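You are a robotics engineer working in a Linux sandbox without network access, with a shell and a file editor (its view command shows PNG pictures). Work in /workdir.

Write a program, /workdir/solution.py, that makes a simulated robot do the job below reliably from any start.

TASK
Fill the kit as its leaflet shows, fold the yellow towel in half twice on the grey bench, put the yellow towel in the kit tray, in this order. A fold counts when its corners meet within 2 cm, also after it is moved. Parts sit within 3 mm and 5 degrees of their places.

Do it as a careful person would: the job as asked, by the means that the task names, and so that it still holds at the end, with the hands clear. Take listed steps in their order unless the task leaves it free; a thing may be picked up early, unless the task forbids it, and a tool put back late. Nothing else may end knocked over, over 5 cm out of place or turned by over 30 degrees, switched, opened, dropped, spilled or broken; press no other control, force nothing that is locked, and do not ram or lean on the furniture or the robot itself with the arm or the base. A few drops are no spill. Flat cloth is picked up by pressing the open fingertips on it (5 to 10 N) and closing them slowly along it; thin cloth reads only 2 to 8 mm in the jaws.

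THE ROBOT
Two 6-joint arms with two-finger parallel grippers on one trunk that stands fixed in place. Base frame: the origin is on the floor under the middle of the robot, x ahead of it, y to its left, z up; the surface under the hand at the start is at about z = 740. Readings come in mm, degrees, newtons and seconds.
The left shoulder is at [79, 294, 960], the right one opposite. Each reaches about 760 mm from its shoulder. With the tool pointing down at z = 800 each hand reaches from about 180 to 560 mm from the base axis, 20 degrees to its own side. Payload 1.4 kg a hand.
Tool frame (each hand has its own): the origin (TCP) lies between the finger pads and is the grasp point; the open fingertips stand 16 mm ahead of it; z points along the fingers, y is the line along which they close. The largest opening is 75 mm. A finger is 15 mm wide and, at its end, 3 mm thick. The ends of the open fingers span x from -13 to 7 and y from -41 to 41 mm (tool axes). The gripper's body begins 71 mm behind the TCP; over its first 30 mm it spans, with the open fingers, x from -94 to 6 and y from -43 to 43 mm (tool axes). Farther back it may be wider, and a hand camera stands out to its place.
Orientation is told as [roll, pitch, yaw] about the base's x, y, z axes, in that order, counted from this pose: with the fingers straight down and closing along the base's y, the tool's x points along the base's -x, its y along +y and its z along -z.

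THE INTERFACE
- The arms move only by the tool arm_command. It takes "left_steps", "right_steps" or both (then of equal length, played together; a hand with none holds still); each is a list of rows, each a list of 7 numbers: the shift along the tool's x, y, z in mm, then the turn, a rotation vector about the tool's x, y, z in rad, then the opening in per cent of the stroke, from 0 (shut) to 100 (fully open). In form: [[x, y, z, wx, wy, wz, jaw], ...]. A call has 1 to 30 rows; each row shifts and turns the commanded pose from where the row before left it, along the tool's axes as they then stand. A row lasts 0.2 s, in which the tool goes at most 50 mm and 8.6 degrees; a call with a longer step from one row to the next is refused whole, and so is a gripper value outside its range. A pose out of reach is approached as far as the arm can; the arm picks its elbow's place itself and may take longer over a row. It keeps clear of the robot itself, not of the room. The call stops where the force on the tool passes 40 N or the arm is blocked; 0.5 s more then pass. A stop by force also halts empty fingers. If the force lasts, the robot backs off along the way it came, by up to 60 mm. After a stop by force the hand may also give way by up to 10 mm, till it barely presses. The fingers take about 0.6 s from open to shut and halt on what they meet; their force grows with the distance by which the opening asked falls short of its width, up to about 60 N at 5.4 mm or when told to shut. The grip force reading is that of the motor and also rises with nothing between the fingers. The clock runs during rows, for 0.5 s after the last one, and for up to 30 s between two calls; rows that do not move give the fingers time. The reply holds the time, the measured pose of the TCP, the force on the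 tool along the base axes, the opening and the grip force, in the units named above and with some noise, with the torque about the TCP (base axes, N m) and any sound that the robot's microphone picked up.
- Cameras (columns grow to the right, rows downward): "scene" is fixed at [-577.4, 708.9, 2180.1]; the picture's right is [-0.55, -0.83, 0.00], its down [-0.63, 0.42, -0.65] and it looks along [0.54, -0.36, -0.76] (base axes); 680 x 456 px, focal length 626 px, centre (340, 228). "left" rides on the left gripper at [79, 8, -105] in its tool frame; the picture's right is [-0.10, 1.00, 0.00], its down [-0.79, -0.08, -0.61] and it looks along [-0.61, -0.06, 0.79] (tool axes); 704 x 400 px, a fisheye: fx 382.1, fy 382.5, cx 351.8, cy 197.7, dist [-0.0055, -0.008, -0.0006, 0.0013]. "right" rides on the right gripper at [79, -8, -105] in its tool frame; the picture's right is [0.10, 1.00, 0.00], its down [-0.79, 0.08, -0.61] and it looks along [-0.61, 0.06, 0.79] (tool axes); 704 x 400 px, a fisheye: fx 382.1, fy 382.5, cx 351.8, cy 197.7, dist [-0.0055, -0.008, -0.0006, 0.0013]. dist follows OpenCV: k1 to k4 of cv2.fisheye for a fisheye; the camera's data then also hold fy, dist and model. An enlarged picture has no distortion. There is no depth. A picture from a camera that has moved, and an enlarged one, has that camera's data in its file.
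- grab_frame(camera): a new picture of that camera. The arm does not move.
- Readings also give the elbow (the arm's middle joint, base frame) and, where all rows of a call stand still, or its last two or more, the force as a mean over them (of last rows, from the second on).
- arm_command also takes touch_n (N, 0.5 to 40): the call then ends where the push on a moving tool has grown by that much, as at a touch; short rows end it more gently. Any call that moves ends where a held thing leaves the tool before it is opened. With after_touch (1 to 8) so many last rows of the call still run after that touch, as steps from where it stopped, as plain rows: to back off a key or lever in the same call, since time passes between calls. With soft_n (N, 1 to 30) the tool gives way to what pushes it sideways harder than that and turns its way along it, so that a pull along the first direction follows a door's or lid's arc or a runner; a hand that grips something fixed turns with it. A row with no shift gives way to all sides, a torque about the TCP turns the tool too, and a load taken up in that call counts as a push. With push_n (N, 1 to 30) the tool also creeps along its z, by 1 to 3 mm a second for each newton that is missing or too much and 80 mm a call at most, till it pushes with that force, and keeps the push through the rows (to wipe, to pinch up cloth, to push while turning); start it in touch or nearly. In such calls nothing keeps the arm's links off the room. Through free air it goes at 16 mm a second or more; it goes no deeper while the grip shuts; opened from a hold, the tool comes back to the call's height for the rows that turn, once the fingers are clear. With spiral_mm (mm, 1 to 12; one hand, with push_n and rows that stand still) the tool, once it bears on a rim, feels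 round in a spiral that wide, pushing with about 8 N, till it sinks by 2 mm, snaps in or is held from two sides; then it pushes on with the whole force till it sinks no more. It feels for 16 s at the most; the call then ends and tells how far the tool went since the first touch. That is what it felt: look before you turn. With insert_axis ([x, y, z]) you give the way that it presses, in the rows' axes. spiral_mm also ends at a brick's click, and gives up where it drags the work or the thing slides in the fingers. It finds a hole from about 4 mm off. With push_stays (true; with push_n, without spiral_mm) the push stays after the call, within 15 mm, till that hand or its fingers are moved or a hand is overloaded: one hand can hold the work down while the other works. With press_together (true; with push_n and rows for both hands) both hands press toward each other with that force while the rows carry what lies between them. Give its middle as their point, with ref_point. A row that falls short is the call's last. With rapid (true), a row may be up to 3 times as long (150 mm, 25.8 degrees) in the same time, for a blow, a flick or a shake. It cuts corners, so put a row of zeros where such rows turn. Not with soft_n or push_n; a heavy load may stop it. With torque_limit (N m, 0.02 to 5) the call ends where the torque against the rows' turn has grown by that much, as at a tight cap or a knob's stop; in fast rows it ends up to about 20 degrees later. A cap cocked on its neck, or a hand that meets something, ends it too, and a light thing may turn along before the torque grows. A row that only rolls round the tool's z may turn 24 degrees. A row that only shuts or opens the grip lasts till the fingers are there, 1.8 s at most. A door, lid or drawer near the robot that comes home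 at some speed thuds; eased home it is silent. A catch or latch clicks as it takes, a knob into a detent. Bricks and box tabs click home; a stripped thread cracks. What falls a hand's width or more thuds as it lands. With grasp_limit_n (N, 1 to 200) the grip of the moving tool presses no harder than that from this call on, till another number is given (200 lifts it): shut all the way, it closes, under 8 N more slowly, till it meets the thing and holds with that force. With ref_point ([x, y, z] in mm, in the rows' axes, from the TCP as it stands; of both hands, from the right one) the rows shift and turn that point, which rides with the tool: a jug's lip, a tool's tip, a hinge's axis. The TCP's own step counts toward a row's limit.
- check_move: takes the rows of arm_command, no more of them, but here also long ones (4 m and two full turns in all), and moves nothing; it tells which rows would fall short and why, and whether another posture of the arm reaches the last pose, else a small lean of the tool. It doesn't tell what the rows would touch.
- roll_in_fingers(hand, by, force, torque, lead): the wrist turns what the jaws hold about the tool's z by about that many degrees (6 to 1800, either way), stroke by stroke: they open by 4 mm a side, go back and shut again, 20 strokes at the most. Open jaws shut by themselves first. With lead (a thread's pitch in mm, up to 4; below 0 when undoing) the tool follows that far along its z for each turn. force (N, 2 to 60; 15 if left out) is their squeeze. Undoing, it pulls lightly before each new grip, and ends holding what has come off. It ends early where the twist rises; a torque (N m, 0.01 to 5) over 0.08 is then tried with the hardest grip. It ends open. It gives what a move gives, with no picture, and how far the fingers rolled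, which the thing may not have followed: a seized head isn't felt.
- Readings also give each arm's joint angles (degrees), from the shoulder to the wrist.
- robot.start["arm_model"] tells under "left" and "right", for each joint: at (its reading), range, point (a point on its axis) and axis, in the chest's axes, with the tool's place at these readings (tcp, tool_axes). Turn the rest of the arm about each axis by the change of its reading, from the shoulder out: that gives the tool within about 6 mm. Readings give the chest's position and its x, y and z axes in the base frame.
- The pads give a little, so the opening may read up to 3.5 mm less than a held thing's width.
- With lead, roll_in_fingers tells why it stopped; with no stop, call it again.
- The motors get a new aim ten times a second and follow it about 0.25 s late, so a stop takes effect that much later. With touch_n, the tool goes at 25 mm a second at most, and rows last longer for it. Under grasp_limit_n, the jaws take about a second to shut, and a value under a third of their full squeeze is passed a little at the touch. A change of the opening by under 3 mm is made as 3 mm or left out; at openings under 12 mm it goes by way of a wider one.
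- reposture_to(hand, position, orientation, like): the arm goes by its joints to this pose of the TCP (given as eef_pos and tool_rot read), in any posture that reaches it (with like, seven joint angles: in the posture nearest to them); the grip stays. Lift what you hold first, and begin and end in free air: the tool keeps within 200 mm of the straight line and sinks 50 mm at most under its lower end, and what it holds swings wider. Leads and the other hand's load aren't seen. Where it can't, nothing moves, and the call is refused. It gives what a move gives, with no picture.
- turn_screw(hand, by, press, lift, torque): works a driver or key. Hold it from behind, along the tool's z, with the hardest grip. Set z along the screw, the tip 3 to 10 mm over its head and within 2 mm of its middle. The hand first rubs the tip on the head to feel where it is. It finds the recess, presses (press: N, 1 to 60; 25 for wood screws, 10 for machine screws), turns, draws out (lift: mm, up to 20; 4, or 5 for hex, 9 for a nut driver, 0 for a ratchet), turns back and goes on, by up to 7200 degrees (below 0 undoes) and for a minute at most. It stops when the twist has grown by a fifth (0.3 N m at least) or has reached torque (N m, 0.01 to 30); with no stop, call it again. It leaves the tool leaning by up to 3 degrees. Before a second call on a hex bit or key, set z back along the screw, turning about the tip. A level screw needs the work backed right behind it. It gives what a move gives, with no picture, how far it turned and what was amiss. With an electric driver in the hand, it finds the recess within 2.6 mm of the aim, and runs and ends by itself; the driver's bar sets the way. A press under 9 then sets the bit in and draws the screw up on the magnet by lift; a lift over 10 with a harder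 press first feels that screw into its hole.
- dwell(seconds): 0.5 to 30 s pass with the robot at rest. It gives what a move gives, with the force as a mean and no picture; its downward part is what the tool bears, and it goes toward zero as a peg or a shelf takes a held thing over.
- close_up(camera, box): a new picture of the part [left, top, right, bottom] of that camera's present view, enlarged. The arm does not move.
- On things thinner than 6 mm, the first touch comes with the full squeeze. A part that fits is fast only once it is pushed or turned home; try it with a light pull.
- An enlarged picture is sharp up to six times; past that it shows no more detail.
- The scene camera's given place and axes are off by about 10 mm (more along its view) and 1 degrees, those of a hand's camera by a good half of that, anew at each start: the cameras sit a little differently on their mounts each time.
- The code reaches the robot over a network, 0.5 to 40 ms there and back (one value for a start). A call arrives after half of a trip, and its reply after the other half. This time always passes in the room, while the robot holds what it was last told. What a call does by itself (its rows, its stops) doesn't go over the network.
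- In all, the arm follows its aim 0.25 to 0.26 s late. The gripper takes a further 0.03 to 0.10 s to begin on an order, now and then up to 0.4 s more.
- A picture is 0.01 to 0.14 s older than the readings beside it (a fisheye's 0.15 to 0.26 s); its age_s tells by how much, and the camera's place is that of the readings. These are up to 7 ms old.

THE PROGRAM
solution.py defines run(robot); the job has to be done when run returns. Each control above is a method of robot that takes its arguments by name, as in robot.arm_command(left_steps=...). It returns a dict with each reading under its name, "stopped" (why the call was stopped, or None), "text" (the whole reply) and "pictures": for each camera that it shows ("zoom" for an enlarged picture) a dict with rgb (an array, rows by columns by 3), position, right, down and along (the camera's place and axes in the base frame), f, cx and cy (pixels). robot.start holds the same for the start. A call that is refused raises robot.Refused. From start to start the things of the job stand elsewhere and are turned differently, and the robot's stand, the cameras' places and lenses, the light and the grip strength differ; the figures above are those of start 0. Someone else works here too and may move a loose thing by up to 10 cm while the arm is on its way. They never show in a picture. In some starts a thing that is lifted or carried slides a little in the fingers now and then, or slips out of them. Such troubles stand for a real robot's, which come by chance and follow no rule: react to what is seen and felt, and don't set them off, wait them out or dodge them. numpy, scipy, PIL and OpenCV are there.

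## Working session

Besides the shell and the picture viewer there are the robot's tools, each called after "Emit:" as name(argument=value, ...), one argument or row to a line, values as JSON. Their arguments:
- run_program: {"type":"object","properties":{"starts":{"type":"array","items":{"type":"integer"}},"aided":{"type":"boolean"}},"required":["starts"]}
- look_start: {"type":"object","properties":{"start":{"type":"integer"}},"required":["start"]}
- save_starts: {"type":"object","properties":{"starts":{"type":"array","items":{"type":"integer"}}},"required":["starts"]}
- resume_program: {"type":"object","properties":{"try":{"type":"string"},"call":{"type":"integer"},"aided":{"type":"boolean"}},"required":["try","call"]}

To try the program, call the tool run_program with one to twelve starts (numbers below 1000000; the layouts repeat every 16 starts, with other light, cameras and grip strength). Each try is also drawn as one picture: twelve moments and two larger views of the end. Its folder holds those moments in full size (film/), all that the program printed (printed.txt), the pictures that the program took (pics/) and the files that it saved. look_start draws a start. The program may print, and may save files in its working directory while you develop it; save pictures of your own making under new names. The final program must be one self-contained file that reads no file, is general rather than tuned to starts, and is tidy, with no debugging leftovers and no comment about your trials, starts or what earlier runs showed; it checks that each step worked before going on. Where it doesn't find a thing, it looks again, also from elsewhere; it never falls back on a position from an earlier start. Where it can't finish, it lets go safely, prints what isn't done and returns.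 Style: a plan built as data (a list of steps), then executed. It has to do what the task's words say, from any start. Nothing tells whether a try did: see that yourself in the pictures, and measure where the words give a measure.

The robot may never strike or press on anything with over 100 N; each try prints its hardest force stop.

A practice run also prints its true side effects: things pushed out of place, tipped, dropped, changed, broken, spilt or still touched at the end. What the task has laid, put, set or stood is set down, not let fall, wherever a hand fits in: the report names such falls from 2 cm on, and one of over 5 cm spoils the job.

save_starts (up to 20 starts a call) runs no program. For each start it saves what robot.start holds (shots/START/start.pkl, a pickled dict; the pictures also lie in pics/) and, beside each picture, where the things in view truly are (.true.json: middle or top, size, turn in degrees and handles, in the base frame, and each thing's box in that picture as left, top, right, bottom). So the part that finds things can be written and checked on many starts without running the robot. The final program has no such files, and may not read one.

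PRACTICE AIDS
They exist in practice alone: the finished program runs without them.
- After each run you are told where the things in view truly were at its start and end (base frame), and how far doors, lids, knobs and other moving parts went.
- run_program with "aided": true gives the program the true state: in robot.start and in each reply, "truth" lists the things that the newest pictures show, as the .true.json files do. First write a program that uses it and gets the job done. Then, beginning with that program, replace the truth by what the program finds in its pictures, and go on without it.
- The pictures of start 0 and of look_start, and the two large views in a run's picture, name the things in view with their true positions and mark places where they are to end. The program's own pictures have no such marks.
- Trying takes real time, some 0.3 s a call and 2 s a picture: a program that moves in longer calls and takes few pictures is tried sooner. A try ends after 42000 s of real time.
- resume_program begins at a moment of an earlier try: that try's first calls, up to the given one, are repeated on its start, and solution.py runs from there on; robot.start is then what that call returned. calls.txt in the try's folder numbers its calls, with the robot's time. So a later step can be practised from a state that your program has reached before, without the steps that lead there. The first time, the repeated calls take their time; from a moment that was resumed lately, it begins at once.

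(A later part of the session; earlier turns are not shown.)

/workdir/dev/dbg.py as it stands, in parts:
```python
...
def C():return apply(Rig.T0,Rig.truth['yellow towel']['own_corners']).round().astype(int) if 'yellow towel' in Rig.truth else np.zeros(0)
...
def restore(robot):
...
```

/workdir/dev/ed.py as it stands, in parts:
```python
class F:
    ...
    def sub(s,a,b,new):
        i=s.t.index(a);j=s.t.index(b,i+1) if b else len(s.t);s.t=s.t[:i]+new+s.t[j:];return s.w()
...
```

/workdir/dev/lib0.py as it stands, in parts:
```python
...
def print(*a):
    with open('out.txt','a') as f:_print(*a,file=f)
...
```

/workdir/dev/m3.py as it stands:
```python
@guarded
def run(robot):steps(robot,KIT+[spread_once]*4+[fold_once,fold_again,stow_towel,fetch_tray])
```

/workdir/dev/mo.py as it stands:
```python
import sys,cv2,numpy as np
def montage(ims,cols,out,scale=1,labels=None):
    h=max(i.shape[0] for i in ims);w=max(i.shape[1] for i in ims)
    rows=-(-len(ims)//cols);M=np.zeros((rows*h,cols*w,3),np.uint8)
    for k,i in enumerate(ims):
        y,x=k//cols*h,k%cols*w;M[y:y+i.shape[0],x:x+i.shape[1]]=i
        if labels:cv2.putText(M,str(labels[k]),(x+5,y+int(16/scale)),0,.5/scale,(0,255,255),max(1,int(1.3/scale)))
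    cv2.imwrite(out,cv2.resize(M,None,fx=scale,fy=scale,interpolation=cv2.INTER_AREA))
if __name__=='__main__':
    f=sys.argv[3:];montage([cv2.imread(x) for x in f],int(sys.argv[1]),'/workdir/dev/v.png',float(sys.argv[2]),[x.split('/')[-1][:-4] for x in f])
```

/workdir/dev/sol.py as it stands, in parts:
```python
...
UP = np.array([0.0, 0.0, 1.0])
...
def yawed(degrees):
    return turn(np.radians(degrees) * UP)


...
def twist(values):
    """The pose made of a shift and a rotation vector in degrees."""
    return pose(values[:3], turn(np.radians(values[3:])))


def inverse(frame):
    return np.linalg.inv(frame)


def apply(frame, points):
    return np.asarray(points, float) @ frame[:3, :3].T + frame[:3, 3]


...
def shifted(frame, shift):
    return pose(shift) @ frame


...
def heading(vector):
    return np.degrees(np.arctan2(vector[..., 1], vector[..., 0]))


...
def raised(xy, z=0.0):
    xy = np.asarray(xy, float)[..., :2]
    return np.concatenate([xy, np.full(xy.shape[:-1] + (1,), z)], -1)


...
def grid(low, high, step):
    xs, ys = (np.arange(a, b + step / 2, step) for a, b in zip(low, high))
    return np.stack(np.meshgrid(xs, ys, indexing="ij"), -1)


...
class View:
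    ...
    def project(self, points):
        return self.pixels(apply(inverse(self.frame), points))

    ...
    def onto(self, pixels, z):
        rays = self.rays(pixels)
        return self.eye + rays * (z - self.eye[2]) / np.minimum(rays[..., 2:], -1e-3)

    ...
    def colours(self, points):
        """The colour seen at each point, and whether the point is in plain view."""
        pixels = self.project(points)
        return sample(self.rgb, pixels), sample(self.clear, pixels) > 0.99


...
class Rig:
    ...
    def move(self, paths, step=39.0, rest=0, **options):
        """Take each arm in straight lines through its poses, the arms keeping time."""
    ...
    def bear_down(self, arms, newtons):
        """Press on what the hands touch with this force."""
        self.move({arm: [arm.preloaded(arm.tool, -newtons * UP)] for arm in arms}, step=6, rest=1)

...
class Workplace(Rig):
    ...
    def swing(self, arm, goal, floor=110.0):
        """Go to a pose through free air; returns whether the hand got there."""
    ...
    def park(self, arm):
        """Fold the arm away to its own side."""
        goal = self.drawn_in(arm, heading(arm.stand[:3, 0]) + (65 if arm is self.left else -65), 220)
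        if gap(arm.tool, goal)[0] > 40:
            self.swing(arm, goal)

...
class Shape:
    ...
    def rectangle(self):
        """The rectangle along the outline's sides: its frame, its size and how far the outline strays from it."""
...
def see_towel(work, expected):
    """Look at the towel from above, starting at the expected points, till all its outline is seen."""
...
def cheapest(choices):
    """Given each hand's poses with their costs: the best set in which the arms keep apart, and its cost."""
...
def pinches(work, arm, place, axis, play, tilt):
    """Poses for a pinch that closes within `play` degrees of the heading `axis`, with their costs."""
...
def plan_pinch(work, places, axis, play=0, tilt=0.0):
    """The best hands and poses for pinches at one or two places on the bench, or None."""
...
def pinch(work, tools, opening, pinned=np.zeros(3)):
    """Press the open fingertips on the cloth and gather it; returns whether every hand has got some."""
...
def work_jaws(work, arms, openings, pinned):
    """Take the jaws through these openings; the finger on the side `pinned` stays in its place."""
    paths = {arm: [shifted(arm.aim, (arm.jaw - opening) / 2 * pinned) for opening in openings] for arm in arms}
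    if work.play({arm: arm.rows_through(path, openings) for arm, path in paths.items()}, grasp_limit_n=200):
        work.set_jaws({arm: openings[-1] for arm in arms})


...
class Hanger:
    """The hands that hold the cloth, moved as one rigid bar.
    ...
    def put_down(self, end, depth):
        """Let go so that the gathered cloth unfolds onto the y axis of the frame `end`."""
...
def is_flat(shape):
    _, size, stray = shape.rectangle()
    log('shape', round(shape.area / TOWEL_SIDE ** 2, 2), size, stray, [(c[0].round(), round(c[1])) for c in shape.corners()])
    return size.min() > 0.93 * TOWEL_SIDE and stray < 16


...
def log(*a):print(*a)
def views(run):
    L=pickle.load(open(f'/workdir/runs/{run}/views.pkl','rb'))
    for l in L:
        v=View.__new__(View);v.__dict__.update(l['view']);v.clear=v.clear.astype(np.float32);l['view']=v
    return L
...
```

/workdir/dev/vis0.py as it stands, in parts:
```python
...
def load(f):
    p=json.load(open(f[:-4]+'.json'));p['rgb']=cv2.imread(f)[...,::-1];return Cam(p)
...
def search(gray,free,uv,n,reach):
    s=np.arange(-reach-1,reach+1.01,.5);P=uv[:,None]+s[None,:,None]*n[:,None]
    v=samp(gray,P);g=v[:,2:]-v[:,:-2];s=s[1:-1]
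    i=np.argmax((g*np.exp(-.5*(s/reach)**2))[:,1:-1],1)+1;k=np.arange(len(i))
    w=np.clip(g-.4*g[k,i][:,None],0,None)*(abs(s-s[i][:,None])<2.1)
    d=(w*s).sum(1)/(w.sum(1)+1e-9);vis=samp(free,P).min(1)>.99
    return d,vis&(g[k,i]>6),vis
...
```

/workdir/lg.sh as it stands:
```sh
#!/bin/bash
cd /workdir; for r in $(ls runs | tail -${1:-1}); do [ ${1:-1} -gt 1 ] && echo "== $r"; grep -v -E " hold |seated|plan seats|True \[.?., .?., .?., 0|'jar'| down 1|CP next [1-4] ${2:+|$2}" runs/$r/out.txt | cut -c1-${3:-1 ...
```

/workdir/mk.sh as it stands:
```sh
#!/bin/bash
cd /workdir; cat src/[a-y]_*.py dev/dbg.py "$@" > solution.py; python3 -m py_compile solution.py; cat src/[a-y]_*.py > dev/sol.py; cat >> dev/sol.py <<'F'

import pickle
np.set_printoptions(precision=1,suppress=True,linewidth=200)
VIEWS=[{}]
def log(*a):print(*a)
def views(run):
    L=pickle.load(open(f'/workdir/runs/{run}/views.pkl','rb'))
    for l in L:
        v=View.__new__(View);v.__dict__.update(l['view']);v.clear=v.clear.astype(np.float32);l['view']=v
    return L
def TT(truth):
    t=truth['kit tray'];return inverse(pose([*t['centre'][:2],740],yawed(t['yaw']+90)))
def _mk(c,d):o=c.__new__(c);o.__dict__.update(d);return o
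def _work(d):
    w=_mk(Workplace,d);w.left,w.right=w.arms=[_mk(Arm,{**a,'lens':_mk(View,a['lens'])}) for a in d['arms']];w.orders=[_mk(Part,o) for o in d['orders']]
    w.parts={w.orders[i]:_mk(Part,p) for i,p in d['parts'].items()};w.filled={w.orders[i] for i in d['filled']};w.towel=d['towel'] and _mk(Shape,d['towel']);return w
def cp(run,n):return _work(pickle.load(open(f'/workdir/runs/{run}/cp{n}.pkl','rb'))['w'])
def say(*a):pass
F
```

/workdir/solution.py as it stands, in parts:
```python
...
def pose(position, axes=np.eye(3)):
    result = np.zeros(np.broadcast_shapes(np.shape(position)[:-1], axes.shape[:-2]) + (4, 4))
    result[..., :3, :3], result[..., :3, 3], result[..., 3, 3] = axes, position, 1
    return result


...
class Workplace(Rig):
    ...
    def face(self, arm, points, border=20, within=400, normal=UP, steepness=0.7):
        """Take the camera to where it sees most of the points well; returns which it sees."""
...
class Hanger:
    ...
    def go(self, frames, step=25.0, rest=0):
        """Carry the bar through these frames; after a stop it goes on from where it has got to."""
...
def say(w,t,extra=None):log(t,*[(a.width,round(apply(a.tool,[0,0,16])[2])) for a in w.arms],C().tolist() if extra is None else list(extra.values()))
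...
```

```bash
cd /workdir && cat src/d_parts.py; ls runs | tail -5; ls runs/061_start12
```

```text
# ---------------------------------------------------------------- finding the parts

LABEL_TINT = 0.14 * toward(40)
# Half width and height of the lines that run round a part, from its foot to its top.
RINGS = {"jar": [(15.3, 0), (16, 26.5), (17, 32), (17, 40)], "stamp": [(13, 0), (14, 12), (14, 40)]}


@dataclass(eq=False)
class Part:
    """A jar or a stamp. Its frame stands in the middle of its foot; a fallen one shows no motif."""

    kind: str
    tint: np.ndarray
    frame: np.ndarray
    motif: np.ndarray = None

    @property
    def place(self):
        return self.frame[:2, 3]

    @property
    def middle(self):
        return apply(self.frame, PART_HEIGHT / 2 * UP)

    @property
    def fallen(self):
        return self.motif is None

    def unlikeness(self, other):
        """Degrees between the hues of two parts; far more for parts of different kinds."""
        return abs(wrapped(heading(self.tint) - heading(other.tint))) + 360 * (self.kind != other.kind)

    def turned_like(self, model):
        """This part with its frame turned so that its motif lies in it as the model's does."""
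        mine, theirs = (cv2.GaussianBlur(part.motif, (0, 0), 1.2) for part in (self, model))
        fits = [cv2.matchTemplate(np.rot90(mine, -k).copy(), theirs[5:-5, 5:-5], cv2.TM_CCOEFF_NORMED).max()
                for k in range(4)]
        quarters = int(np.argmax(fits)) if self.kind == "stamp" else 0
        part = Part(self.kind, self.tint, self.frame @ pose([0, 0, 0], yawed(90 * quarters)),
                    np.rot90(self.motif, -quarters))
        part.dbg = (np.round(np.sort(fits)[::-1][:2] * 100), self.dbg[1])
        return part


def chroma(colours):
    """Where colours lie on the colour wheel: hue as the direction, saturation as the length."""
    return colours @ toward(np.array([0, 120, 240])) / (colours.max(-1, keepdims=True) + 0.08)


def balanced(view):
    """The picture in units of the bench's own grey."""
    points = grid(*BENCH, 8)
    colours, seen = view.colours(raised(points))
    seen &= (abs(points[..., 1]) > TRAY_HALF[1] + 20) & (points[..., 0] < 220)
    colours = colours[seen] if seen.sum() > 50 else view.rgb.reshape(-1, 3)
    blueness = (colours[:, 2] + 1.0) / (colours[:, 0] + 1.0)
    greyest = colours[(blueness >= np.percentile(blueness, 40)) & (blueness <= np.percentile(blueness, 80))]
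    return (cv2.GaussianBlur(view.rgb, (0, 0), 0.6) / np.median(greyest, 0)).astype(np.float32)


def top_outline(kind, count=40):
    shape, normals = section(kind, count)
    return np.c_[raised(HALF_WIDTH[kind] * shape, PART_HEIGHT), raised(normals)]


def outline_scores(plan, kind, yaw):
    """How well the outline of a part's top fits at each cell of a plan with 1 mm cells."""
    outline = top_outline(kind, 20).reshape(-1, 2, 3) @ yawed(yaw).T
    total, edges = 0, {}
    for (x, y, _), normal in outline:
        direction = round(float(heading(normal))) % 180
        if direction not in edges:
            c, s = toward(direction).tolist()
            step = np.sqrt(abs(c * c * plan[0] + 2 * c * s * plan[1] + s * s * plan[2]))
            edges[direction] = step / (step + 0.05)
        total = total + np.roll(edges[direction], (-round(x), -round(y)), (0, 1))
    return total / len(outline)


def describe(kind, frame, colours_at):
    """A part with the tint and the motif of its top; `colours_at` gives the colours of points."""
    points = raised(grid([-12, -12], [12, 12], 0.5), PART_HEIGHT)
    top = colours_at(apply(frame, points))
    tints = chroma(top)[length(points[..., :2]) < 12]
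    return Part(kind, np.average(tints, 0, length(tints) ** 3 + 1e-9), frame, top.min(-1))


def parts_in(view, area, foot=0.0):
    """The upright parts in that area, with their feet at that height, whose tops the picture shows."""
    image = balanced(view)
    logarithm = np.log(image + 0.25)
    places = raised(grid(*area, 1.0), foot)
    pixels = view.project(places + PART_HEIGHT * UP)
    along_x, along_y = np.gradient(cv2.GaussianBlur(sample(logarithm, pixels), (0, 0), 0.7), axis=(0, 1))
    plain = cv2.erode(sample(view.clear, pixels), np.ones((3, 3)))
    plan = [plain * np.sum(a * b, -1) for a, b in ((along_x, along_x), (along_x, along_y), (along_y, along_y))]
    colourful = length(cv2.blur(chroma(sample(image, pixels)), (21, 21)))
    found = []
    for kind, yaws, least in (("jar", [0], 0.17), ("stamp", range(0, 90, 6), 0.08)):
        scores = np.array([outline_scores(plan, kind, yaw) for yaw in yaws])
        best = scores.max(0) * (colourful > least)
        peaks = np.argwhere((best > 0.5) & (best == ndimage.maximum_filter(best, 7)))
        for row, column in sorted(peaks.tolist(), key=lambda cell: -best[tuple(cell)])[:50]:
            guess = pose(places[row, column], yawed(yaws[np.argmax(scores[:, row, column])]))
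            close = 0.8 + 0.6 * view.focal[0] / length(view.eye - guess[:3, 3] - PART_HEIGHT * UP)
            frame, fitting, _ = fit_edges(view, 100 * logarithm, guess, lambda eye: top_outline(kind),
                                          (3, 2), [3, 3, 0, 0, 0, 5 * (kind == "stamp")], close)
            part = describe(kind, frame, lambda points: sample(image, view.project(points)))
            rough = np.std((part.motif - cv2.GaussianBlur(part.motif, (0, 0), 4))[5:-5, 5:-5])
            part.dbg = (best[row, column], fitting, round(float(rough), 3))
            if fitting >= 28 and (rough < 0.03 if kind == "jar" else rough > 0.04 and part.motif.max() > 0.5):
                found.append((best[row, column] + fitting / 100, part))
    parts = []
    for _, part in sorted(found, key=lambda entry: -entry[0]):
        if all(length(part.place - other.place) > 26 for other in parts):
            parts.append(part)
    return parts


def body_points(kind, frame, margin=0.0):
    """Points round a part's foot and top."""
    shape = section("jar", 12)[0] if kind == "jar" else toward(np.arange(45, 360, 90)) * np.sqrt(2)
    return apply(frame, np.vstack([raised(shape * (HALF_WIDTH[kind] + margin), z) for z in (0, PART_HEIGHT)]))


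def part_edges(kind, eye):
    """A part's edges as seen from `eye`: rows of a point, its outward side and the edge's direction."""
    shape, normals = section(kind, 40)
    facing = np.sum((eye[:2] - HALF_WIDTH[kind] * shape) * normals, 1) > 0
    edges = []
    for half, z in RINGS[kind]:
        whole = z == np.clip(eye[2], 0, PART_HEIGHT)
        edges.append(np.c_[raised(half * shape, z), raised(normals), raised(left_of(normals))][facing | whole])
    if kind == "jar":
        spread = np.degrees(np.arccos(min(1, 16 / length(eye[:2]))))
        corners, heights = 16 * toward(heading(eye) + np.array([-spread, spread])), np.linspace(3, 24, 7)
    else:
        corners, heights = 14 * np.array([[1, 1], [1, -1], [-1, -1], [-1, 1]]), np.linspace(14, 38, 8)
        corners = corners[(np.sign(corners) * eye[:2] > 14).any(1)]
    edges += [np.r_[corner, z, unit(corner), 0, UP] for corner in corners for z in heights]
    return np.vstack(edges)


def contrasts(view, blur=1.0):
    return 100 * np.log(cv2.GaussianBlur(np.float32(view.rgb), (0, 0), blur) + 12)


def edge_scores(view, image, kind, frames, width=1.5):
    """For poses of a part that are turned much alike: how sharp its edges are, and how plain beyond them."""
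    middle = frames[len(frames) // 2]
    edges = part_edges(kind, apply(inverse(middle), view.eye))
    pixels, across = view.project(apply_each(frames, edges[:, :3])), edge_normals(view, middle, edges)[1]
    beyond = sample(image, pixels + width * across)
    steps, ripples = length(beyond - sample(image, pixels - width * across)), length(np.diff(beyond, axis=1))
    return np.mean(steps / (steps + 15), 1) - 0.5 * np.mean(ripples / (ripples + 30), 1)


def fit_part(view, pivot, kind, frame, spans):
    """The part's pose by this picture, or None; `spans` limit the search along and about the pivot's axes."""
    image, place = contrasts(view), inverse(pivot) @ frame
    slides = np.array(list(itertools.product(*(range(-span, span + 1, step)
                                               for span, step in zip(spans, (1, 1, 2, 3, 3, 3))))))
    trials = pivot @ pose(slides[:, :3], turn(np.radians(slides[:, 3:])))
    change = length(slides * [1, 1, 1, 0.6, 0.6, 0.6])
    scores = edge_scores(view, image, kind, trials @ place) - 0.08 * change / (change + 6)
    edges = part_edges(kind, apply(inverse(trials[np.argmax(scores)] @ place), view.eye))
    edges = np.c_[apply(place, edges[:, :3]), edges[:, 3:6] @ place[:3, :3].T, edges[:, 6:] @ place[:3, :3].T]
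    whole = copy.copy(view)
    whole.clear = np.ones_like(view.clear)
    best, _, share = fit_edges(whole, image, trials[np.argmax(scores)], lambda eye: edges, (4, 3, 2),
                               np.array(spans) / 12 + [1, 1, 0.5, 0.3, 0.3, 0.3], 1.0)
    view.dbg = (slides[np.argmax(scores)], round(float(scores.max()), 2), round(share, 2))
    VIEWS[-1].update(fit=best @ place, kind=kind, guess=frame)
    return best @ place if share > 0.5 and scores.max() > 0.42 else None


def order_for(work, part):
    """The leaflet's part that this one is, or None."""
    order = min(work.orders, key=part.unlikeness)
    return order if part.unlikeness(order) < 45 else None


def notice_parts(work, view, area):
    """Note the loose parts that the picture shows in that area; returns their orders."""
    noticed = []
    for part in parts_in(view, np.clip(area, *BENCH)):
        top = apply(part.frame, PART_HEIGHT * UP)
        order = order_for(work, part)
        if (order is not None and order not in [*noticed, *work.filled] and unit(view.eye - top)[2] > 0.5
                and work.leaflet_room(top) > 10 and work.tray_room(part.middle) > 8
                and edge_scores(view, contrasts(view), part.kind, part.frame[None])[0] > 0.55):
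            work.parts[order] = part.turned_like(order)
            noticed.append(order)
    return noticed


def known_frames(work, but):
    """Where all parts but one are, loose or in their pockets."""
    frames = {order: part.frame for order, part in work.parts.items()}
    frames.update({order: work.tray @ order.frame for order in work.filled})
    return {order: frame for order, frame in frames.items() if order is not but}


def tinted_spots(work, view, order):
    """Places where the picture shows the order's colour on something other than a known part."""
    tints = chroma(balanced(view))
    paint = unit(order.tint - LABEL_TINT * (order.kind == "stamp"))
    tinted = np.uint8(view.clear * (tints @ paint > np.maximum(0.93 * length(tints), 0.22)))
    for other, frame in known_frames(work, order).items():
        outline = view.project(body_points(other.kind, frame, 4))
        cv2.fillConvexPoly(tinted, cv2.convexHull(np.clip(outline, -9000, 9000).astype(np.int32)), 0)
    _, _, stats, middles = cv2.connectedComponentsWithStats(cv2.morphologyEx(tinted, cv2.MORPH_OPEN, np.ones((4, 4))))
    spots = view.onto(middles, 20)
    areas = stats[:, cv2.CC_STAT_AREA] * (length(spots - view.eye) / view.focal[0]) ** 2
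    likely = ((areas > 200) & (areas < 3000) & (work.leaflet_room(spots) > 5)
              & (np.clip(spots[:, :2], *BENCH) == spots[:, :2]).all(1))
    return spots[likely][np.argsort(-areas[likely])]


def fallen_part(view, order, spot):
    """The part at that spot, however it lies, or None; level poses count as more likely than tilted ones."""
    kind, coarse, fine = order.kind, contrasts(view, 2.0), contrasts(view)
    half = HALF_WIDTH[kind]
    matches = []
    for tilt, yaw in itertools.product((90, 0, 180, 70, 110, 45, 20), range(0, 360, 10)):
        if tilt % 180 or yaw < (90 if kind == "stamp" else 1):
            heights = np.array([0, TRAY_FLOOR, FOAM_TOP]) + (half if tilt == 90 else PART_HEIGHT / 2)
            middles = [view.onto(view.project(spot), z) + raised(grid([-14, -14], [14, 14], 2)) for z in heights]
            axes = Rotation.from_euler("ZY", [yaw, tilt], degrees=True).as_matrix()
            frames = pose(np.reshape(middles, (-1, 3)), axes) @ pose(-PART_HEIGHT / 2 * UP)
            doubt = 0.12 * bool(tilt % 90) + 0.06 * (tilt % 180 == 0)
            scores = edge_scores(view, coarse, kind, frames, 3.0)
            matches.append((scores.max() - doubt, doubt, frames[np.argmax(scores)]))
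    nudges = np.array([twist([x, y, 0, 0, 0, yaw]) for x, y, yaw in
                       itertools.product(np.linspace(-2, 2, 7), np.linspace(-2, 2, 7), range(-6, 7, 2))])
    best, least = None, 0.48
    for _, doubt, frame in sorted(matches, key=lambda match: -match[0])[:20]:
        pivot = pose(apply(frame, PART_HEIGHT / 2 * UP))
        frames = pivot @ nudges @ inverse(pivot) @ frame
        scores = edge_scores(view, fine, kind, frames) - doubt
        if scores.max() > least:
            best, least = Part(kind, order.tint, frames[np.argmax(scores)]), scores.max()
    log('fallen', spot, least, None if best is None else (best.middle, best.frame[:3, 2]))
    return best


def find_fallen(work, order, view):
    """Take a close look at each patch of the order's colour, till one of them proves to be the part."""
    for spot in tinted_spots(work, view, order)[:3]:
        work.face(work.right, spot + raised(grid([-30, -30], [30, 30], 60)).reshape(-1, 3), border=50, within=330)
        work.tag = 'fallen'
        near = work.look(work.right)
        if order in notice_parts(work, near, spot[:2] + [[-60], [60]]):
            return True
        spots = [other for other in tinted_spots(work, near, order) if length(other - spot) < 40]
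        part = fallen_part(near, order, spots[0]) if spots else None
        if part is not None:
            work.parts[order] = part
            return True
    return False


def find_parts(work, orders=None):
    """Look for the parts beside the tray, then all over the bench, till all of them are seen."""
    missing = list(work.orders if orders is None else orders)
    beside, everywhere = np.array([BENCH[0] + 30, [290, -140]]), BENCH + [[30, 30], [-130, -500]]
    for area, within in ((beside, 420), (everywhere, 450), (beside, 330), (everywhere, 350)):
        points = raised(grid(*area, 35), PART_HEIGHT).reshape(-1, 3)
        points = points[work.leaflet_room(points) > 20]
        for view in work.survey(work.right, points, 6, border=40, within=within, steepness=0.65):
            noticed = notice_parts(work, view, area + [[-50], [50]])
            missing = [order for order in missing if order not in noticed]
            if orders or within != 420:
                missing = [order for order in missing if not find_fallen(work, order, view)]
            if not missing:
                return
    raise Failure(f"{len(missing)} of the kit's parts could not be found")
057_start12
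058_start12
059_start12
060_start12
061_start12
calls.txt
cp267.pkl
cp285.pkl
cp299.pkl
film
film.png
out.txt
pics
printed.txt
solution.py
views.pkl
```

View /workdir/runs/061_start12/film.png

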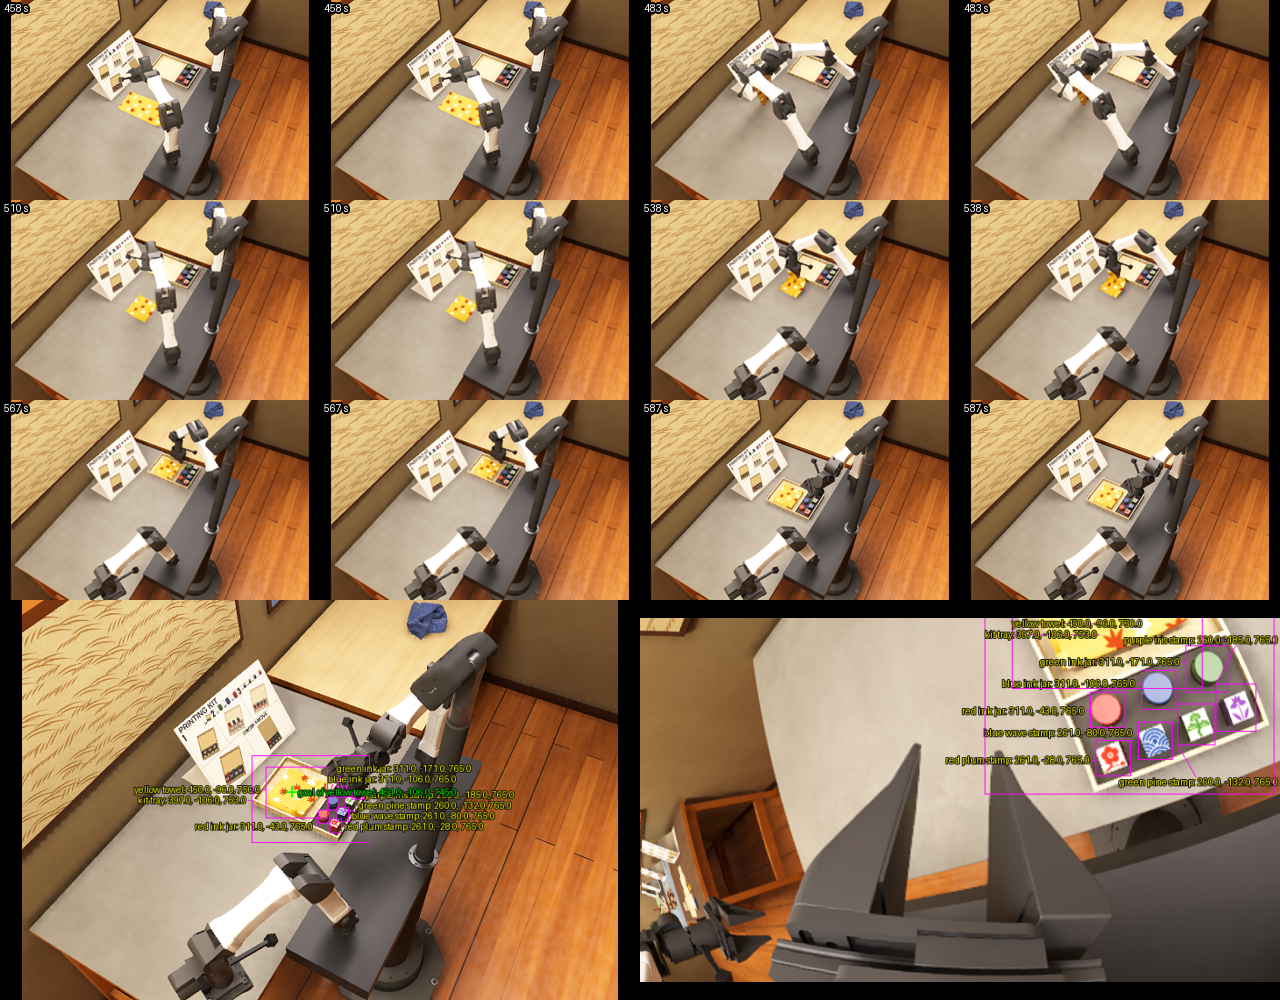

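```bash
cd /workdir && cat runs/061_start12/out.txt | cut -c1-200; cat dev/vs.py dev/vn.py dev/vw.py dev/ed.py; python3 -c "
import json
d=json.load(open('shots/12/pics/000_scene.true.json')) if __import__('os').path.exists('shots/12/pics/000_scene.true.json') else None
print([t for t in (d if isinstance(d,list) else d.get('things',d)) if 'towel' in t['name'] or 'tray' in t['name']] if d else __import__('glob').glob('shots/12/*'))
"
```

```text
248: near end [320. 170.5] ['right', 91, 0, 'left', -90, -40]
253: pressed 58.0, 5 58.0, 0 [[-0.6, 1. , 0.4], [-0. , -1.1, -0.1]]
254: shut 4.6, 6 5.3, 1 [[178, 182, 5], [-102, 181, 7], [-95, 175, 1], [177, 181, 1]]
255: hung 4.4, 301 4.4, 297 [[169, 164, 20], [149, 187, 294], [159, 181, 290], [150, 161, 19]]
256: 160, 138.97 4.4, 144 4.4, 140 [[99, 189, 5], [-75, 187, 143], [-67, 182, 135], [99, 186, 1]]
257: 110, 95 4.4, 99 4.4, 95 [[99, 189, 5], [-26, 187, 98], [-18, 182, 91], [99, 186, 1]]
260: down 4.4, 17 4.4, 19 [[100, 189, 6], [50, 188, 18], [56, 183, 10], [99, 186, 1]]
261: open 50.0, 16 50.0, 11 [[126, 186, 3], [109, 185, 32], [102, 184, 30], [122, 185, 1]]
263: left 50.0, 123 50.0, 119 [[125, 186, 2], [124, 188, 8], [114, 186, 13], [121, 184, 1]]
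266: shape 0.27 [159.6 171.1] 4.07 [[-40., 32.], 93, [112., 22.], 90, [123., 184.], 96, [-33., 197.], 93]
267: CP next 13 fold_again t 509.6 155
273: pressed 50.0, 200 42.0, 1 [[-0.4, 1. , 1.4]]
274: shut 50.0, 200 3.1, 3 [[126, 184, 3], [126, 185, 4], [135, 165, 9], [122, 182, 1]]
275: 345.61, 30 50.0, 200 3.1, 38 [[132, 141, 3], [132, 143, 4], [144, 124, 7], [129, 139, 1]]
276: 200, 55 50.0, 200 3.1, 60 [[138, -26, 3], [139, -25, 4], [149, -45, 7], [135, -28, 1]]
277: 130, 55 50.0, 200 3.1, 61 [[134, -87, 3], [135, -85, 4], [147, -106, 6], [131, -89, 1]]
278: 60, 40 50.0, 200 3.1, 48 [[136, -157, 12], [138, -155, 18], [152, -175, 35], [130, -164, 1]]
279: 10, 15 50.0, 200 3.1, 22 [[130, -188, 7], [133, -190, 9], [147, -212, 11], [126, -187, 6]]
280: -4, 5 50.0, 200 3.1, 14 [[130, -201, 7], [133, -203, 9], [146, -224, 13], [126, -199, 6]]
284: end 50.0, 200 32.1, 386 [[130, -201, 7], [132, -203, 9], [143, -223, 12], [126, -199, 6]]
285: CP next 14 stow_towel t 554.2 262
288: refind [4.8 -292.7 2.6] -0.65
298: refind [1.1 -1.3 0.8] 0.19
299: CP next 15 fetch_tray t 586.9 301
299: real time 301
from sol import *
from mo import montage
import sys,os,re
R=sorted(os.listdir('../runs'));a=sys.argv[1];ims=[];lab=[]
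for r in (R[-int(a):] if a.isdigit() else [x for x in R if re.search(a,x)]):
  G=[]
  for v in views(r):
    if v['tag']!='towel':continue
    G.append(v)
    if 'shape' not in v:continue
    P=v['shape'];c=(P.max(0)+P.min(0))/2;h=max(np.ptp(P,axis=0).max()/2+25,110);k=2*h/400
    cells=raised(c+h-k*np.stack(np.mgrid[:400,:400],-1));im=np.zeros((400,400,3),np.uint8)
    for g in G[::-1]:
      col,seen=g['view'].colours(cells);im[seen]=col[seen][:,::-1]
    px=lambda p:tuple(((c+h-p[:2])/k)[::-1].round().astype(int).tolist())
    for p in P[::2]:cv2.circle(im,px(p),0,(255,0,0),-1)
    if 'yellow towel' in v['truth']:
      T=v['T0']
      for i,p in enumerate(apply(T,v['truth']['yellow towel']['own_corners'])):cv2.circle(im,px(p),4,(255,0,255),1);cv2.putText(im,str(i),px(p),0,.5,(0,0,0),1)
    ims.append(im);lab.append(f"{r[:3]} {v['n']} x{len(G)} {c.round()}");G=[]
s=eval('slice(%s)'%sys.argv[4]) if len(sys.argv)>4 else slice(None)
montage(ims[s],min(len(ims[s]),int(sys.argv[2])),'v.png',float(sys.argv[3]),lab[s])
from sol import *
from mo import montage
import sys,os,re
r=sorted(os.listdir('../runs'))[-1]
S=[v for v in views(r) if v['tag'] in('snap','end')]
montage([v['view'].rgb[:,:,::-1].copy() for v in S],min(len(S),int(sys.argv[1])),'v1.png',float(sys.argv[2]),[f"{v['n']} {v['hand']}" for v in S])
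from sol import *
from mo import montage
import sys,os,re
r=[x for x in sorted(os.listdir('../runs')) if re.search(sys.argv[1],x)][-1]
N=[int(x) for x in sys.argv[4:]];V=views(r)
print([(v['n'],v['tag']) for v in V if N[0]-3<=v['n']<=N[-1]+3])
S=[min(V,key=lambda v:abs(v['n']-n)) for n in N]
montage([cv2.resize(v['view'].rgb[...,::-1],(704,400)) for v in S],int(sys.argv[2]),'v.png',float(sys.argv[3]),[f"{v['n']} {v['tag']}" for v in S])
class F:
    def __init__(s,n):
        import glob;s.p=glob.glob(f'/workdir/src/{n}_*.py')[0] if len(n)==1 else '/workdir/'+n;s.t=open(s.p).read()
    def sub(s,a,b,new):
        i=s.t.index(a);j=s.t.index(b,i+1) if b else len(s.t);s.t=s.t[:i]+new+s.t[j:];return s.w()
    def rep(s,a,b):
        assert a in s.t,a;s.t=s.t.replace(a,b);return s.w()
    def w(s):open(s.p,'w').write(s.t);return s
[{'name': 'yellow towel', 'centre': [368.0, 324.0, 759.0], 'corners': [[251.0, 345.0, 745.0], [380.0, 239.0, 746.0], [466.0, 339.0, 741.0], [275.0, 432.0, 741.0]], 'top_z': 796.0, 'own_corners': [[394.0, 341.0, 741.0], [380.0, 239.0, 746.0], [397.0, 271.0, 793.0], [275.0, 432.0, 741.0]], 'lies_open': 0.26, 'box': [224, 309, 292, 394]}, {'name': 'kit tray', 'top': [449.0, -105.0, 745.0], 'size': [216.0, 212.0], 'yaw': 90.0}, {'name': 'kit tray', 'centre': [395.0, -105.0, 753.0], 'size': [228.0, 332.0, 26.0], 'yaw': -90.0, 'tilt': 0, 'foot_top_z': [740.0, 766.0], 'box': [262, 189, 396, 268]}]
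```

```bash
cd /workdir && cat > dev/e8.py <<'E'
@guarded
def run(robot):
    work,_=restore(robot)
    (frame, size, _), arm, depth = work.towel.rectangle(), work.right, 30
    side, opening = frame @ twist([0, -size[1] / 2, 0, 0, 0, 90]), depth + 12
    tools, _ = cheapest({arm: pinches(work, arm, apply(side, [depth - opening / 2, 0, 0]), heading(side[:3, 0]), 0, 3)})
    tool=tools[arm];arm.jaw=opening
    work.park(work.left)
    work.swing(arm,shifted(tool,70*UP),120)
    work.move({arm:[shifted(tool,12*UP)]},step=20,rest=1);work.move({arm:[shifted(tool,UP)]},step=6)
    def rep(t):
        f=apply(inverse(side)@arm.tool,[[0,-arm.width/2,16],[0,arm.width/2,16]]);f=f[np.argsort(f[:,0])]
        log(t,arm.width,f[:,[0,2]].ravel(),C().tolist())
    rep('touch');work.bear_down(tools,10);rep('pressed')
    for o in (36,30,24,18,12,0):
        work_jaws(work,tools,[(arm.jaw+o)/2,o],side[:3,0]);rep(o)
E
./mk.sh dev/e8.py
```

```text
(no output)
```

Emit:
resume_program(
  try="061_start12",
  call=267,
  aided=true,
)

```text
start 12: the program ran to its end; ended at 538 s after 13 calls; force stops 0; side effects: kit towel is still touched; picture: runs/062_start12/film.png
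truly, at the start (base frame, mm): red plum stamp middle [544.0, -384.0, 760.0], turned -145.0 degrees; blue wave stamp middle [236.0, -366.0, 760.0], turned -152.0 degrees; green pine stamp middle [437.0, -390.0, 760.0], turned 10.0 degrees; purple iris stamp middle [486.0, -334.0, 760.0], turned -20.0 degrees; red ink jar middle [313.0, -261.0, 760.0], turned 162.0 degrees; blue ink jar middle [334.0, -370.0, 760.0], turned -70.0 degrees; green ink jar middle [480.0, -277.0, 760.0], turned 2.0 degrees; yellow towel middle [368.0, 324.0, 759.0], its own corners [[394.0, 341.0, 741.0], [380.0, 239.0, 746.0], [397.0, 271.0, 793.0], [275.0, 432.0, 741.0]], 26% lying open; grey bench top [535.0, 80.0, 740.0], turned 90.0 degrees; kit tray top [449.0, -105.0, 745.0], turned 90.0 degrees; kit tray middle [395.0, -105.0, 753.0], turned -90.0 degrees
truly, at the end (base frame, mm): red plum stamp middle [266.0, -317.0, 765.0], turned -91.0 degrees; blue wave stamp middle [265.0, -369.0, 765.0], turned -91.0 degrees; green pine stamp middle [263.0, -421.0, 765.0], turned -91.0 degrees; red ink jar middle [316.0, -333.0, 765.0], turned -127.0 degrees; blue ink jar middle [314.0, -396.0, 765.0], turned -86.0 degrees; yellow towel middle [442.0, 11.0, 747.0], its own corners [[522.0, 83.0, 742.0], [522.0, 85.0, 745.0], [525.0, 68.0, 751.0], [519.0, 81.0, 741.0]], 24% lying open; grey bench top [535.0, 80.0, 740.0], turned 90.0 degrees; kit tray top [454.0, -399.0, 745.0], turned 89.0 degrees; kit leaflet middle [728.0, -167.0, 873.0], turned -96.0 degrees; kit tray middle [400.0, -398.0, 753.0], turned -91.0 degrees
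```

```bash
cd /workdir && ./lg.sh
```

```text
272: touch 42.0 [-10.8 2.2 31.2 4.4] [[125, 186, 2], [124, 188, 8], [115, 186, 12], [121, 184, 1]]
273: pressed 42.0 [-10.9 0.3 31.1 2.5] [[125, 186, 2], [124, 188, 8], [114, 186, 12], [121, 184, 1]]
274: 36 35.9 [-5. 0.6 30.8 2.4] [[125, 186, 2], [124, 188, 8], [114, 186, 12], [121, 184, 1]]
275: 30 29.1 [1.2 1.5 30.2 2.9] [[124, 185, 2], [124, 187, 8], [114, 186, 12], [121, 183, 1]]
276: STOP stopped in row 2 right hand: the held thing left the tool; the commanded pose is now the measured one
277: 24 22.8 [4.8 4.6 27.6 5.8] [[125, 184, 2], [124, 186, 8], [116, 182, 12], [121, 182, 1]]
278: 18 17.0 [9.3 5. 26.2 5.9] [[125, 185, 2], [125, 187, 8], [117, 183, 11], [122, 183, 1]]
279: 12 12.2 [13.5 5. 25.7 5.6] [[127, 186, 2], [127, 188, 7], [128, 167, 12], [124, 184, 1]]
280: 0 2.6 [26.5 11.2 29.1 11.4] [[127, 188, 2], [127, 190, 5], [130, 173, 11], [124, 186, 1]]
280: real time 196
```

```bash
cd /workdir/dev && cat > vz.py <<'E'
# plan views zoomed: vz.py runregex half scale z n...
from sol import *
from mo import montage
import sys,os,re
r=[x for x in sorted(os.listdir('../runs')) if re.search(sys.argv[1],x)][-1]
h=float(sys.argv[2]);V=views(r);ims=[];lab=[]
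for n in map(int,sys.argv[5:]):
    v=min(V,key=lambda v:abs(v['n']-n));T=v['T0'];t=v['truth']['yellow towel'];c=apply(T,t['centre'])[:2];k=2*h/500
    cells=raised(c+h-k*np.stack(np.mgrid[:500,:500],-1),float(sys.argv[4]));im=v['view'].colours(cells)[0][...,::-1].copy()
    px=lambda p:tuple(((c+h-p[:2])/k)[::-1].round().astype(int).tolist())
    for i,p in enumerate(apply(T,t['own_corners'])):
        q=v['view'].onto(v['view'].project(p),float(sys.argv[4]));cv2.circle(im,px(q),4,(255,0,255),1);cv2.putText(im,str(i),px(q),0,.5,(0,0,0),1)
    ims.append(im);lab.append(f"{r[:3]} {v['n']}")
montage(ims,min(3,len(ims)),'v.png',float(sys.argv[3]),lab)
E
python3 vz.py 061 120 1 6 266 284
```

```text
(no output)
```

View /workdir/dev/v.png

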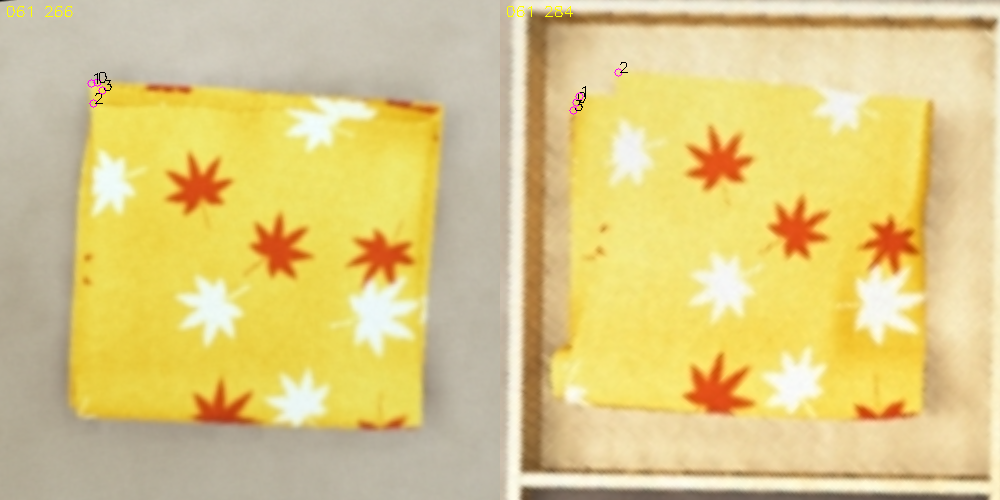

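```bash
cd /workdir/dev && python3 - <<'E'
from ed import F
f=F('i')
f.rep("work.right, 30\n    side","work.right, 41\n    side")
f.sub("    for x, z in ((run - 50, 30)","    work.face(arm, apply(work.tray","""    for stations in ([(run - 50, 30), (200, 55), (130, 55)], [(60, 40), (10, 18), (0, 8)]):
        hanger.go([end @ pose([x, 0, z]) for x, z in stations], 15)
        say(work, stations[-1])
    work_jaws(work, tools, [10, 22, 34, 44, 44], end[:3, 0])
    say(work, 'open')
    hanger.go([end @ pose([-20, 0, 70])], 15)
""")
F('h').rep("""    work_jaws(work, tools, [*np.arange(opening - 4, 0, -4), 0, 0], pinned)
""","""    work_jaws(work, tools, [*np.arange(opening - 4, 0, -4), 0, 0], pinned)
    say(work, 'pinned', {a: apply(a.tool, 16 * UP) - apply(t, 16 * UP) - (opening - a.width) / 2 * pinned for a, t in tools.items()})
""")
E
cd ..; ./mk.sh dev/m3.py; sed -i 's/,fetch_tray\])/])/' solution.py
```

```text
(no output)
```

Emit:
resume_program(
  try="061_start12",
  call=267,
  aided=true,
)

```text
start 12: the program ran to its end; ended at 555 s after 14 calls; force stops 0; side effects: none; picture: runs/063_start12/film.png
truly, at the start (base frame, mm): red plum stamp middle [544.0, -384.0, 760.0], turned -145.0 degrees; blue wave stamp middle [236.0, -366.0, 760.0], turned -152.0 degrees; green pine stamp middle [437.0, -390.0, 760.0], turned 10.0 degrees; purple iris stamp middle [486.0, -334.0, 760.0], turned -20.0 degrees; red ink jar middle [313.0, -261.0, 760.0], turned 162.0 degrees; blue ink jar middle [334.0, -370.0, 760.0], turned -70.0 degrees; green ink jar middle [480.0, -277.0, 760.0], turned 2.0 degrees; yellow towel middle [368.0, 324.0, 759.0], its own corners [[394.0, 341.0, 741.0], [380.0, 239.0, 746.0], [397.0, 271.0, 793.0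], [275.0, 432.0, 741.0]], 26% lying open; grey bench top [535.0, 80.0, 740.0], turned 90.0 degrees; kit tray top [449.0, -105.0, 745.0], turned 90.0 degrees; kit tray middle [395.0, -105.0, 753.0], turned -90.0 degrees
truly, at the end (base frame, mm): red plum stamp middle [266.0, -317.0, 765.0], turned -91.0 degrees; blue wave stamp middle [265.0, -369.0, 765.0], turned -91.0 degrees; green pine stamp middle [263.0, -421.0, 765.0], turned -91.0 degrees; purple iris stamp middle [262.0, -475.0, 765.0], turned -91.0 degrees; red ink jar middle [316.0, -333.0, 765.0], turned -127.0 degrees; blue ink jar middle [314.0, -396.0, 765.0], turned -86.0 degrees; green ink jar middle [314.0, -462.0, 765.0], turned -45.0 degrees; yellow towel middle [467.0, -385.0, 751.0], its own corners [[554.0, -319.0, 747.0], [558.0, -323.0, 749.0], [551.0, -329.0, 752.0], [547.0, -311.0, 746.0]], 26% lying open; grey bench top [535.0, 80.0, 740.0], turned 90.0 degrees; kit tray top [454.0, -399.0, 745.0], turned 89.0 degrees; kit tray middle [400.0, -398.0, 753.0], turned -91.0 degrees; kit leaflet middle [728.0, -167.0, 873.0], turned -96.0 degrees
```

```bash
cd /workdir && ./lg.sh; cd dev; python3 vz.py . 120 1 6 999
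```

```text
273: pressed 50.0, 200 53.0, 1 [[-0.8, 0.5, 1.4]]
274: pinned 50.0, 200 4.8, 3 [[-2.5, -6.1, 2.7]]
274: shut 50.0, 200 4.8, 3 [[131, 173, 2], [131, 175, 6], [121, 168, 14], [127, 171, 1]]
275: 130, 55 50.0, 200 3.7, 60 [[160, -108, 2], [162, -108, 4], [156, -115, 8], [156, -110, 1]]
276: 0, 8 50.0, 200 3.7, 18 [[158, -218, 7], [162, -222, 13], [155, -229, 16], [151, -209, 6]]
277: open 50.0, 200 43.9, 15 [[159, -214, 7], [163, -218, 9], [157, -224, 12], [152, -206, 6]]
280: end 50.0, 200 43.7, 315 [[159, -214, 7], [163, -218, 9], [156, -224, 12], [152, -206, 6]]
281: CP next 14 stow_towel t 554.8 128
281: real time 128
```

View /workdir/dev/v.png

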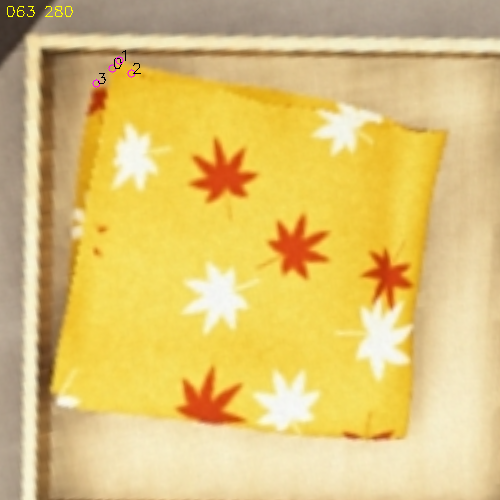

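```bash
cd /workdir && for r in 053 054 055 056 057 058 059 060; do echo == $r; sed -n '/^def stow_towel/,/^import pickle/p' runs/${r}_*/solution.py | head -7 | cut -c1-150; grep -E "shut|hung|laid|left \[|end " runs/${r}_*/out.txt | tail -4 | cut -c1-140; done 2>/dev/null | head -90
```

```text
== 053
def stow_towel(work):
    frame, size, _ = work.towel.rectangle()
    places = apply(frame, [[14 - size[0] / 2, side * (size[1] / 2 - 32), 0] for side in (-1, 1)])
    tools = plan_pinch(work, places, heading(frame[:3, 0]))
    pinch(work, tools, 50)
    hanger = Hanger(work, tools, 0)
    hanger.widen(4)
== 054
def stow_towel(work):
    frame, size, _ = work.towel.rectangle()
    places = apply(frame, [[14 - size[0] / 2, side * (size[1] / 2 - 32), 0] for side in (-1, 1)])
    tools = plan_pinch(work, places, heading(frame[:3, 0]))
    pinch(work, tools, 50)
    hanger = Hanger(work, tools, 0)
    hanger.widen(4)
260: shut 1.7, 15 2.0, 4 [[182, 184, 5], [-126, 185, 14], [-133, 179, 1], [182, 183, 1]]
264: hung 1.7, 194 2.0, 182 [[191, 275, 70], [94, 315, 58], [78, 153, 1], [136, 140, 20]]
268: laid 21.8, 124 21.9, 118 [[78, 281, 1], [33, 302, 1], [63, 143, 1], [94, 114, 10]]
== 055
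def stow_towel(work):
    frame, size, _ = work.towel.rectangle()
    places = apply(frame, [[14 - size[0] / 2, side * (size[1] / 2 - 32), 0] for side in (-1, 1)])
    tools = plan_pinch(work, places, heading(frame[:3, 0]))
    pinch(work, tools, 50)
    hanger = Hanger(work, tools, 0)
    hanger.widen(4)
255: shut 22.1, 200 2.0, 1 [[175, 173, 4], [-118, 171, 15], [-132, 168, 1], [181, 175, 1]]
== 056
def stow_towel(work):
    frame, size, _ = work.towel.rectangle()
    places = apply(frame, [[14 - size[0] / 2, side * (size[1] / 2 - 32), 0] for side in (-1, 1)])
    tools = plan_pinch(work, places, heading(frame[:3, 0]))
    pinch(work, tools, 50)
    hanger = Hanger(work, tools, 0)
    hanger.widen(4)
== 057
def stow_towel(work):
    size, depth = work.towel.rectangle()[1], 52
    hanger = take_near_end(work, depth)
    hang = size[0] - depth
    end = work.tray @ pose(BAY_MIDDLE - [size[0] / 2, 0, 0])
    hanger.go([hanger.frame @ pose([50, 0, 80]), hanger.frame @ pose([90, 0, hang + 55]),
               end @ pose([size[0], 0, hang + 50])], 18, 2)
248: near end [320. 170.5] ['right', 91, 0, 'left', -90, -40]
256: shut 54.1, 215 54.1, 62 [[183, 186, 5], [-127, 185, 15], [-134, 178, 1], [182, 185, 1]]
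257: hung 0.0, 221 0.0, 77 [[183, 186, 5], [-127, 185, 15], [-134, 178, 1], [182, 185, 1]]
291: FAILURE the towel's near end cannot be reached
== 058
def stow_towel(work):
    size, depth = work.towel.rectangle()[1], 52
    hanger = take_near_end(work, depth)
    hang = size[0] - depth
    end = work.tray @ pose(BAY_MIDDLE - [size[0] / 2, 0, 0])
    hanger.go([hanger.frame @ pose([50, 0, 80]), hanger.frame @ pose([90, 0, hang + 55]),
               end @ pose([size[0], 0, hang + 50])], 18, 2)
287: near end [167.1 171.4] ['right', 88, 23, 'left', 87, -12]
293: shut 3.7, 6 4.2, 5 [[-55, 297, 2], [-33, 272, 6], [-17, 287, 2], [-33, 269, 21]]
294: hung 2.0, 176 3.6, 173 [[128, -79, 26], [167, -30, 104], [154, 67, 119], [134, 53, 189]]
303: end 51.7, 351 52.2, 201 [[88, -76, 6], [103, -42, 14], [72, 58, 22], [-18, 57, 6]]
== 059
def stow_towel(work):
    size, depth = work.towel.rectangle()[1], 28
    hanger = take_near_end(work, depth)
    hang = size[0] - depth
    end = work.tray @ pose(BAY_MIDDLE - [size[0] / 2, 0, 0])
    hanger.go([hanger.frame @ pose([50, 0, 80]), hanger.frame @ pose([90, 0, hang + 55]),
               end @ pose([size[0], 0, hang + 50])], 18, 2)
287: near end [162.8 171.9] ['right', 91, 23, 'left', 90, -12]
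293: shut 5.3, 6 4.4, 4 [[83, 288, 12], [107, 281, 15], [105, 275, 16], [55, 268, 1]]
294: hung 5.1, 191 3.9, 192 [[159, 97, 70], [172, 91, 63], [174, 93, 73], [133, 81, 77]]
304: end 22.1, 360 21.8, 201 [[120, 92, 6], [139, 84, 6], [134, 86, 9], [90, 53, 6]]
== 060
def stow_towel(work):
    size, depth = work.towel.rectangle()[1], 28
    hanger = take_near_end(work, depth)
    hang = size[0] - depth
    end = work.tray @ pose(BAY_MIDDLE - [size[0] / 2, 0, 0])
    hanger.go([hanger.frame @ pose([50, 0, 80]), hanger.frame @ pose([90, 0, hang + 55]),
               end @ pose([size[0] + 15, 0, hang + 50])], 18, 2)
283: near end [168.7 169.8] ['right', 91, 15, 'left', 90, -23]
289: shut 2.9, 7 6.6, 3 [[96, 298, 2], [124, 290, 1], [110, 295, 9], [90, 292, 1]]
290: hung 2.2, 200 3.9, 198 [[156, 31, 25], [160, 25, 19], [190, 82, 65], [151, 69, 54]]
300: end 22.3, 359 21.8, 201 [[156, 29, 6], [161, 28, 14], [131, 64, 6], [69, 43, 6]]
```

```bash
cd /workdir && cat > dev/e9.py <<'E'
@guarded
def run(robot):
    work,_=restore(robot)
    (frame, size, _), depth = work.towel.rectangle(), 46
    frame=frame@twist([0,0,0,0,0,180]);opening=depth+12
    places = apply(frame, [[depth - opening / 2 - size[0] / 2, side * (size[1] / 2 - 28), 0] for side in (-1, 1)])
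    tools = plan_pinch(work, places, heading(frame[:3, 0]), tilt=2.5)
    pinch(work, tools, opening, frame[:3, 0])
    h=Hanger(work,tools,180);hang=size[0]-depth
    h.go([h.frame@pose([40,0,70]),h.frame@pose([70,0,hang+45])],18,2);say(work,'hung')
    end=pose([110,60,0],yawed(180))
    h.go([end@pose([x,0,z]) for x,z in ((size[0]+20,hang+45),(size[0]+20,hang+5),(size[0]-25,hang-20),(depth+45,58))],15,1);say(work,'mid')
    h.put_down(end,depth)
    is_flat(see_towel(work, apply(end, raised(grid([-30, -110], [200, 110], 30)).reshape(-1, 3))))
E
./mk.sh dev/e9.py
```

```text
(no output)
```

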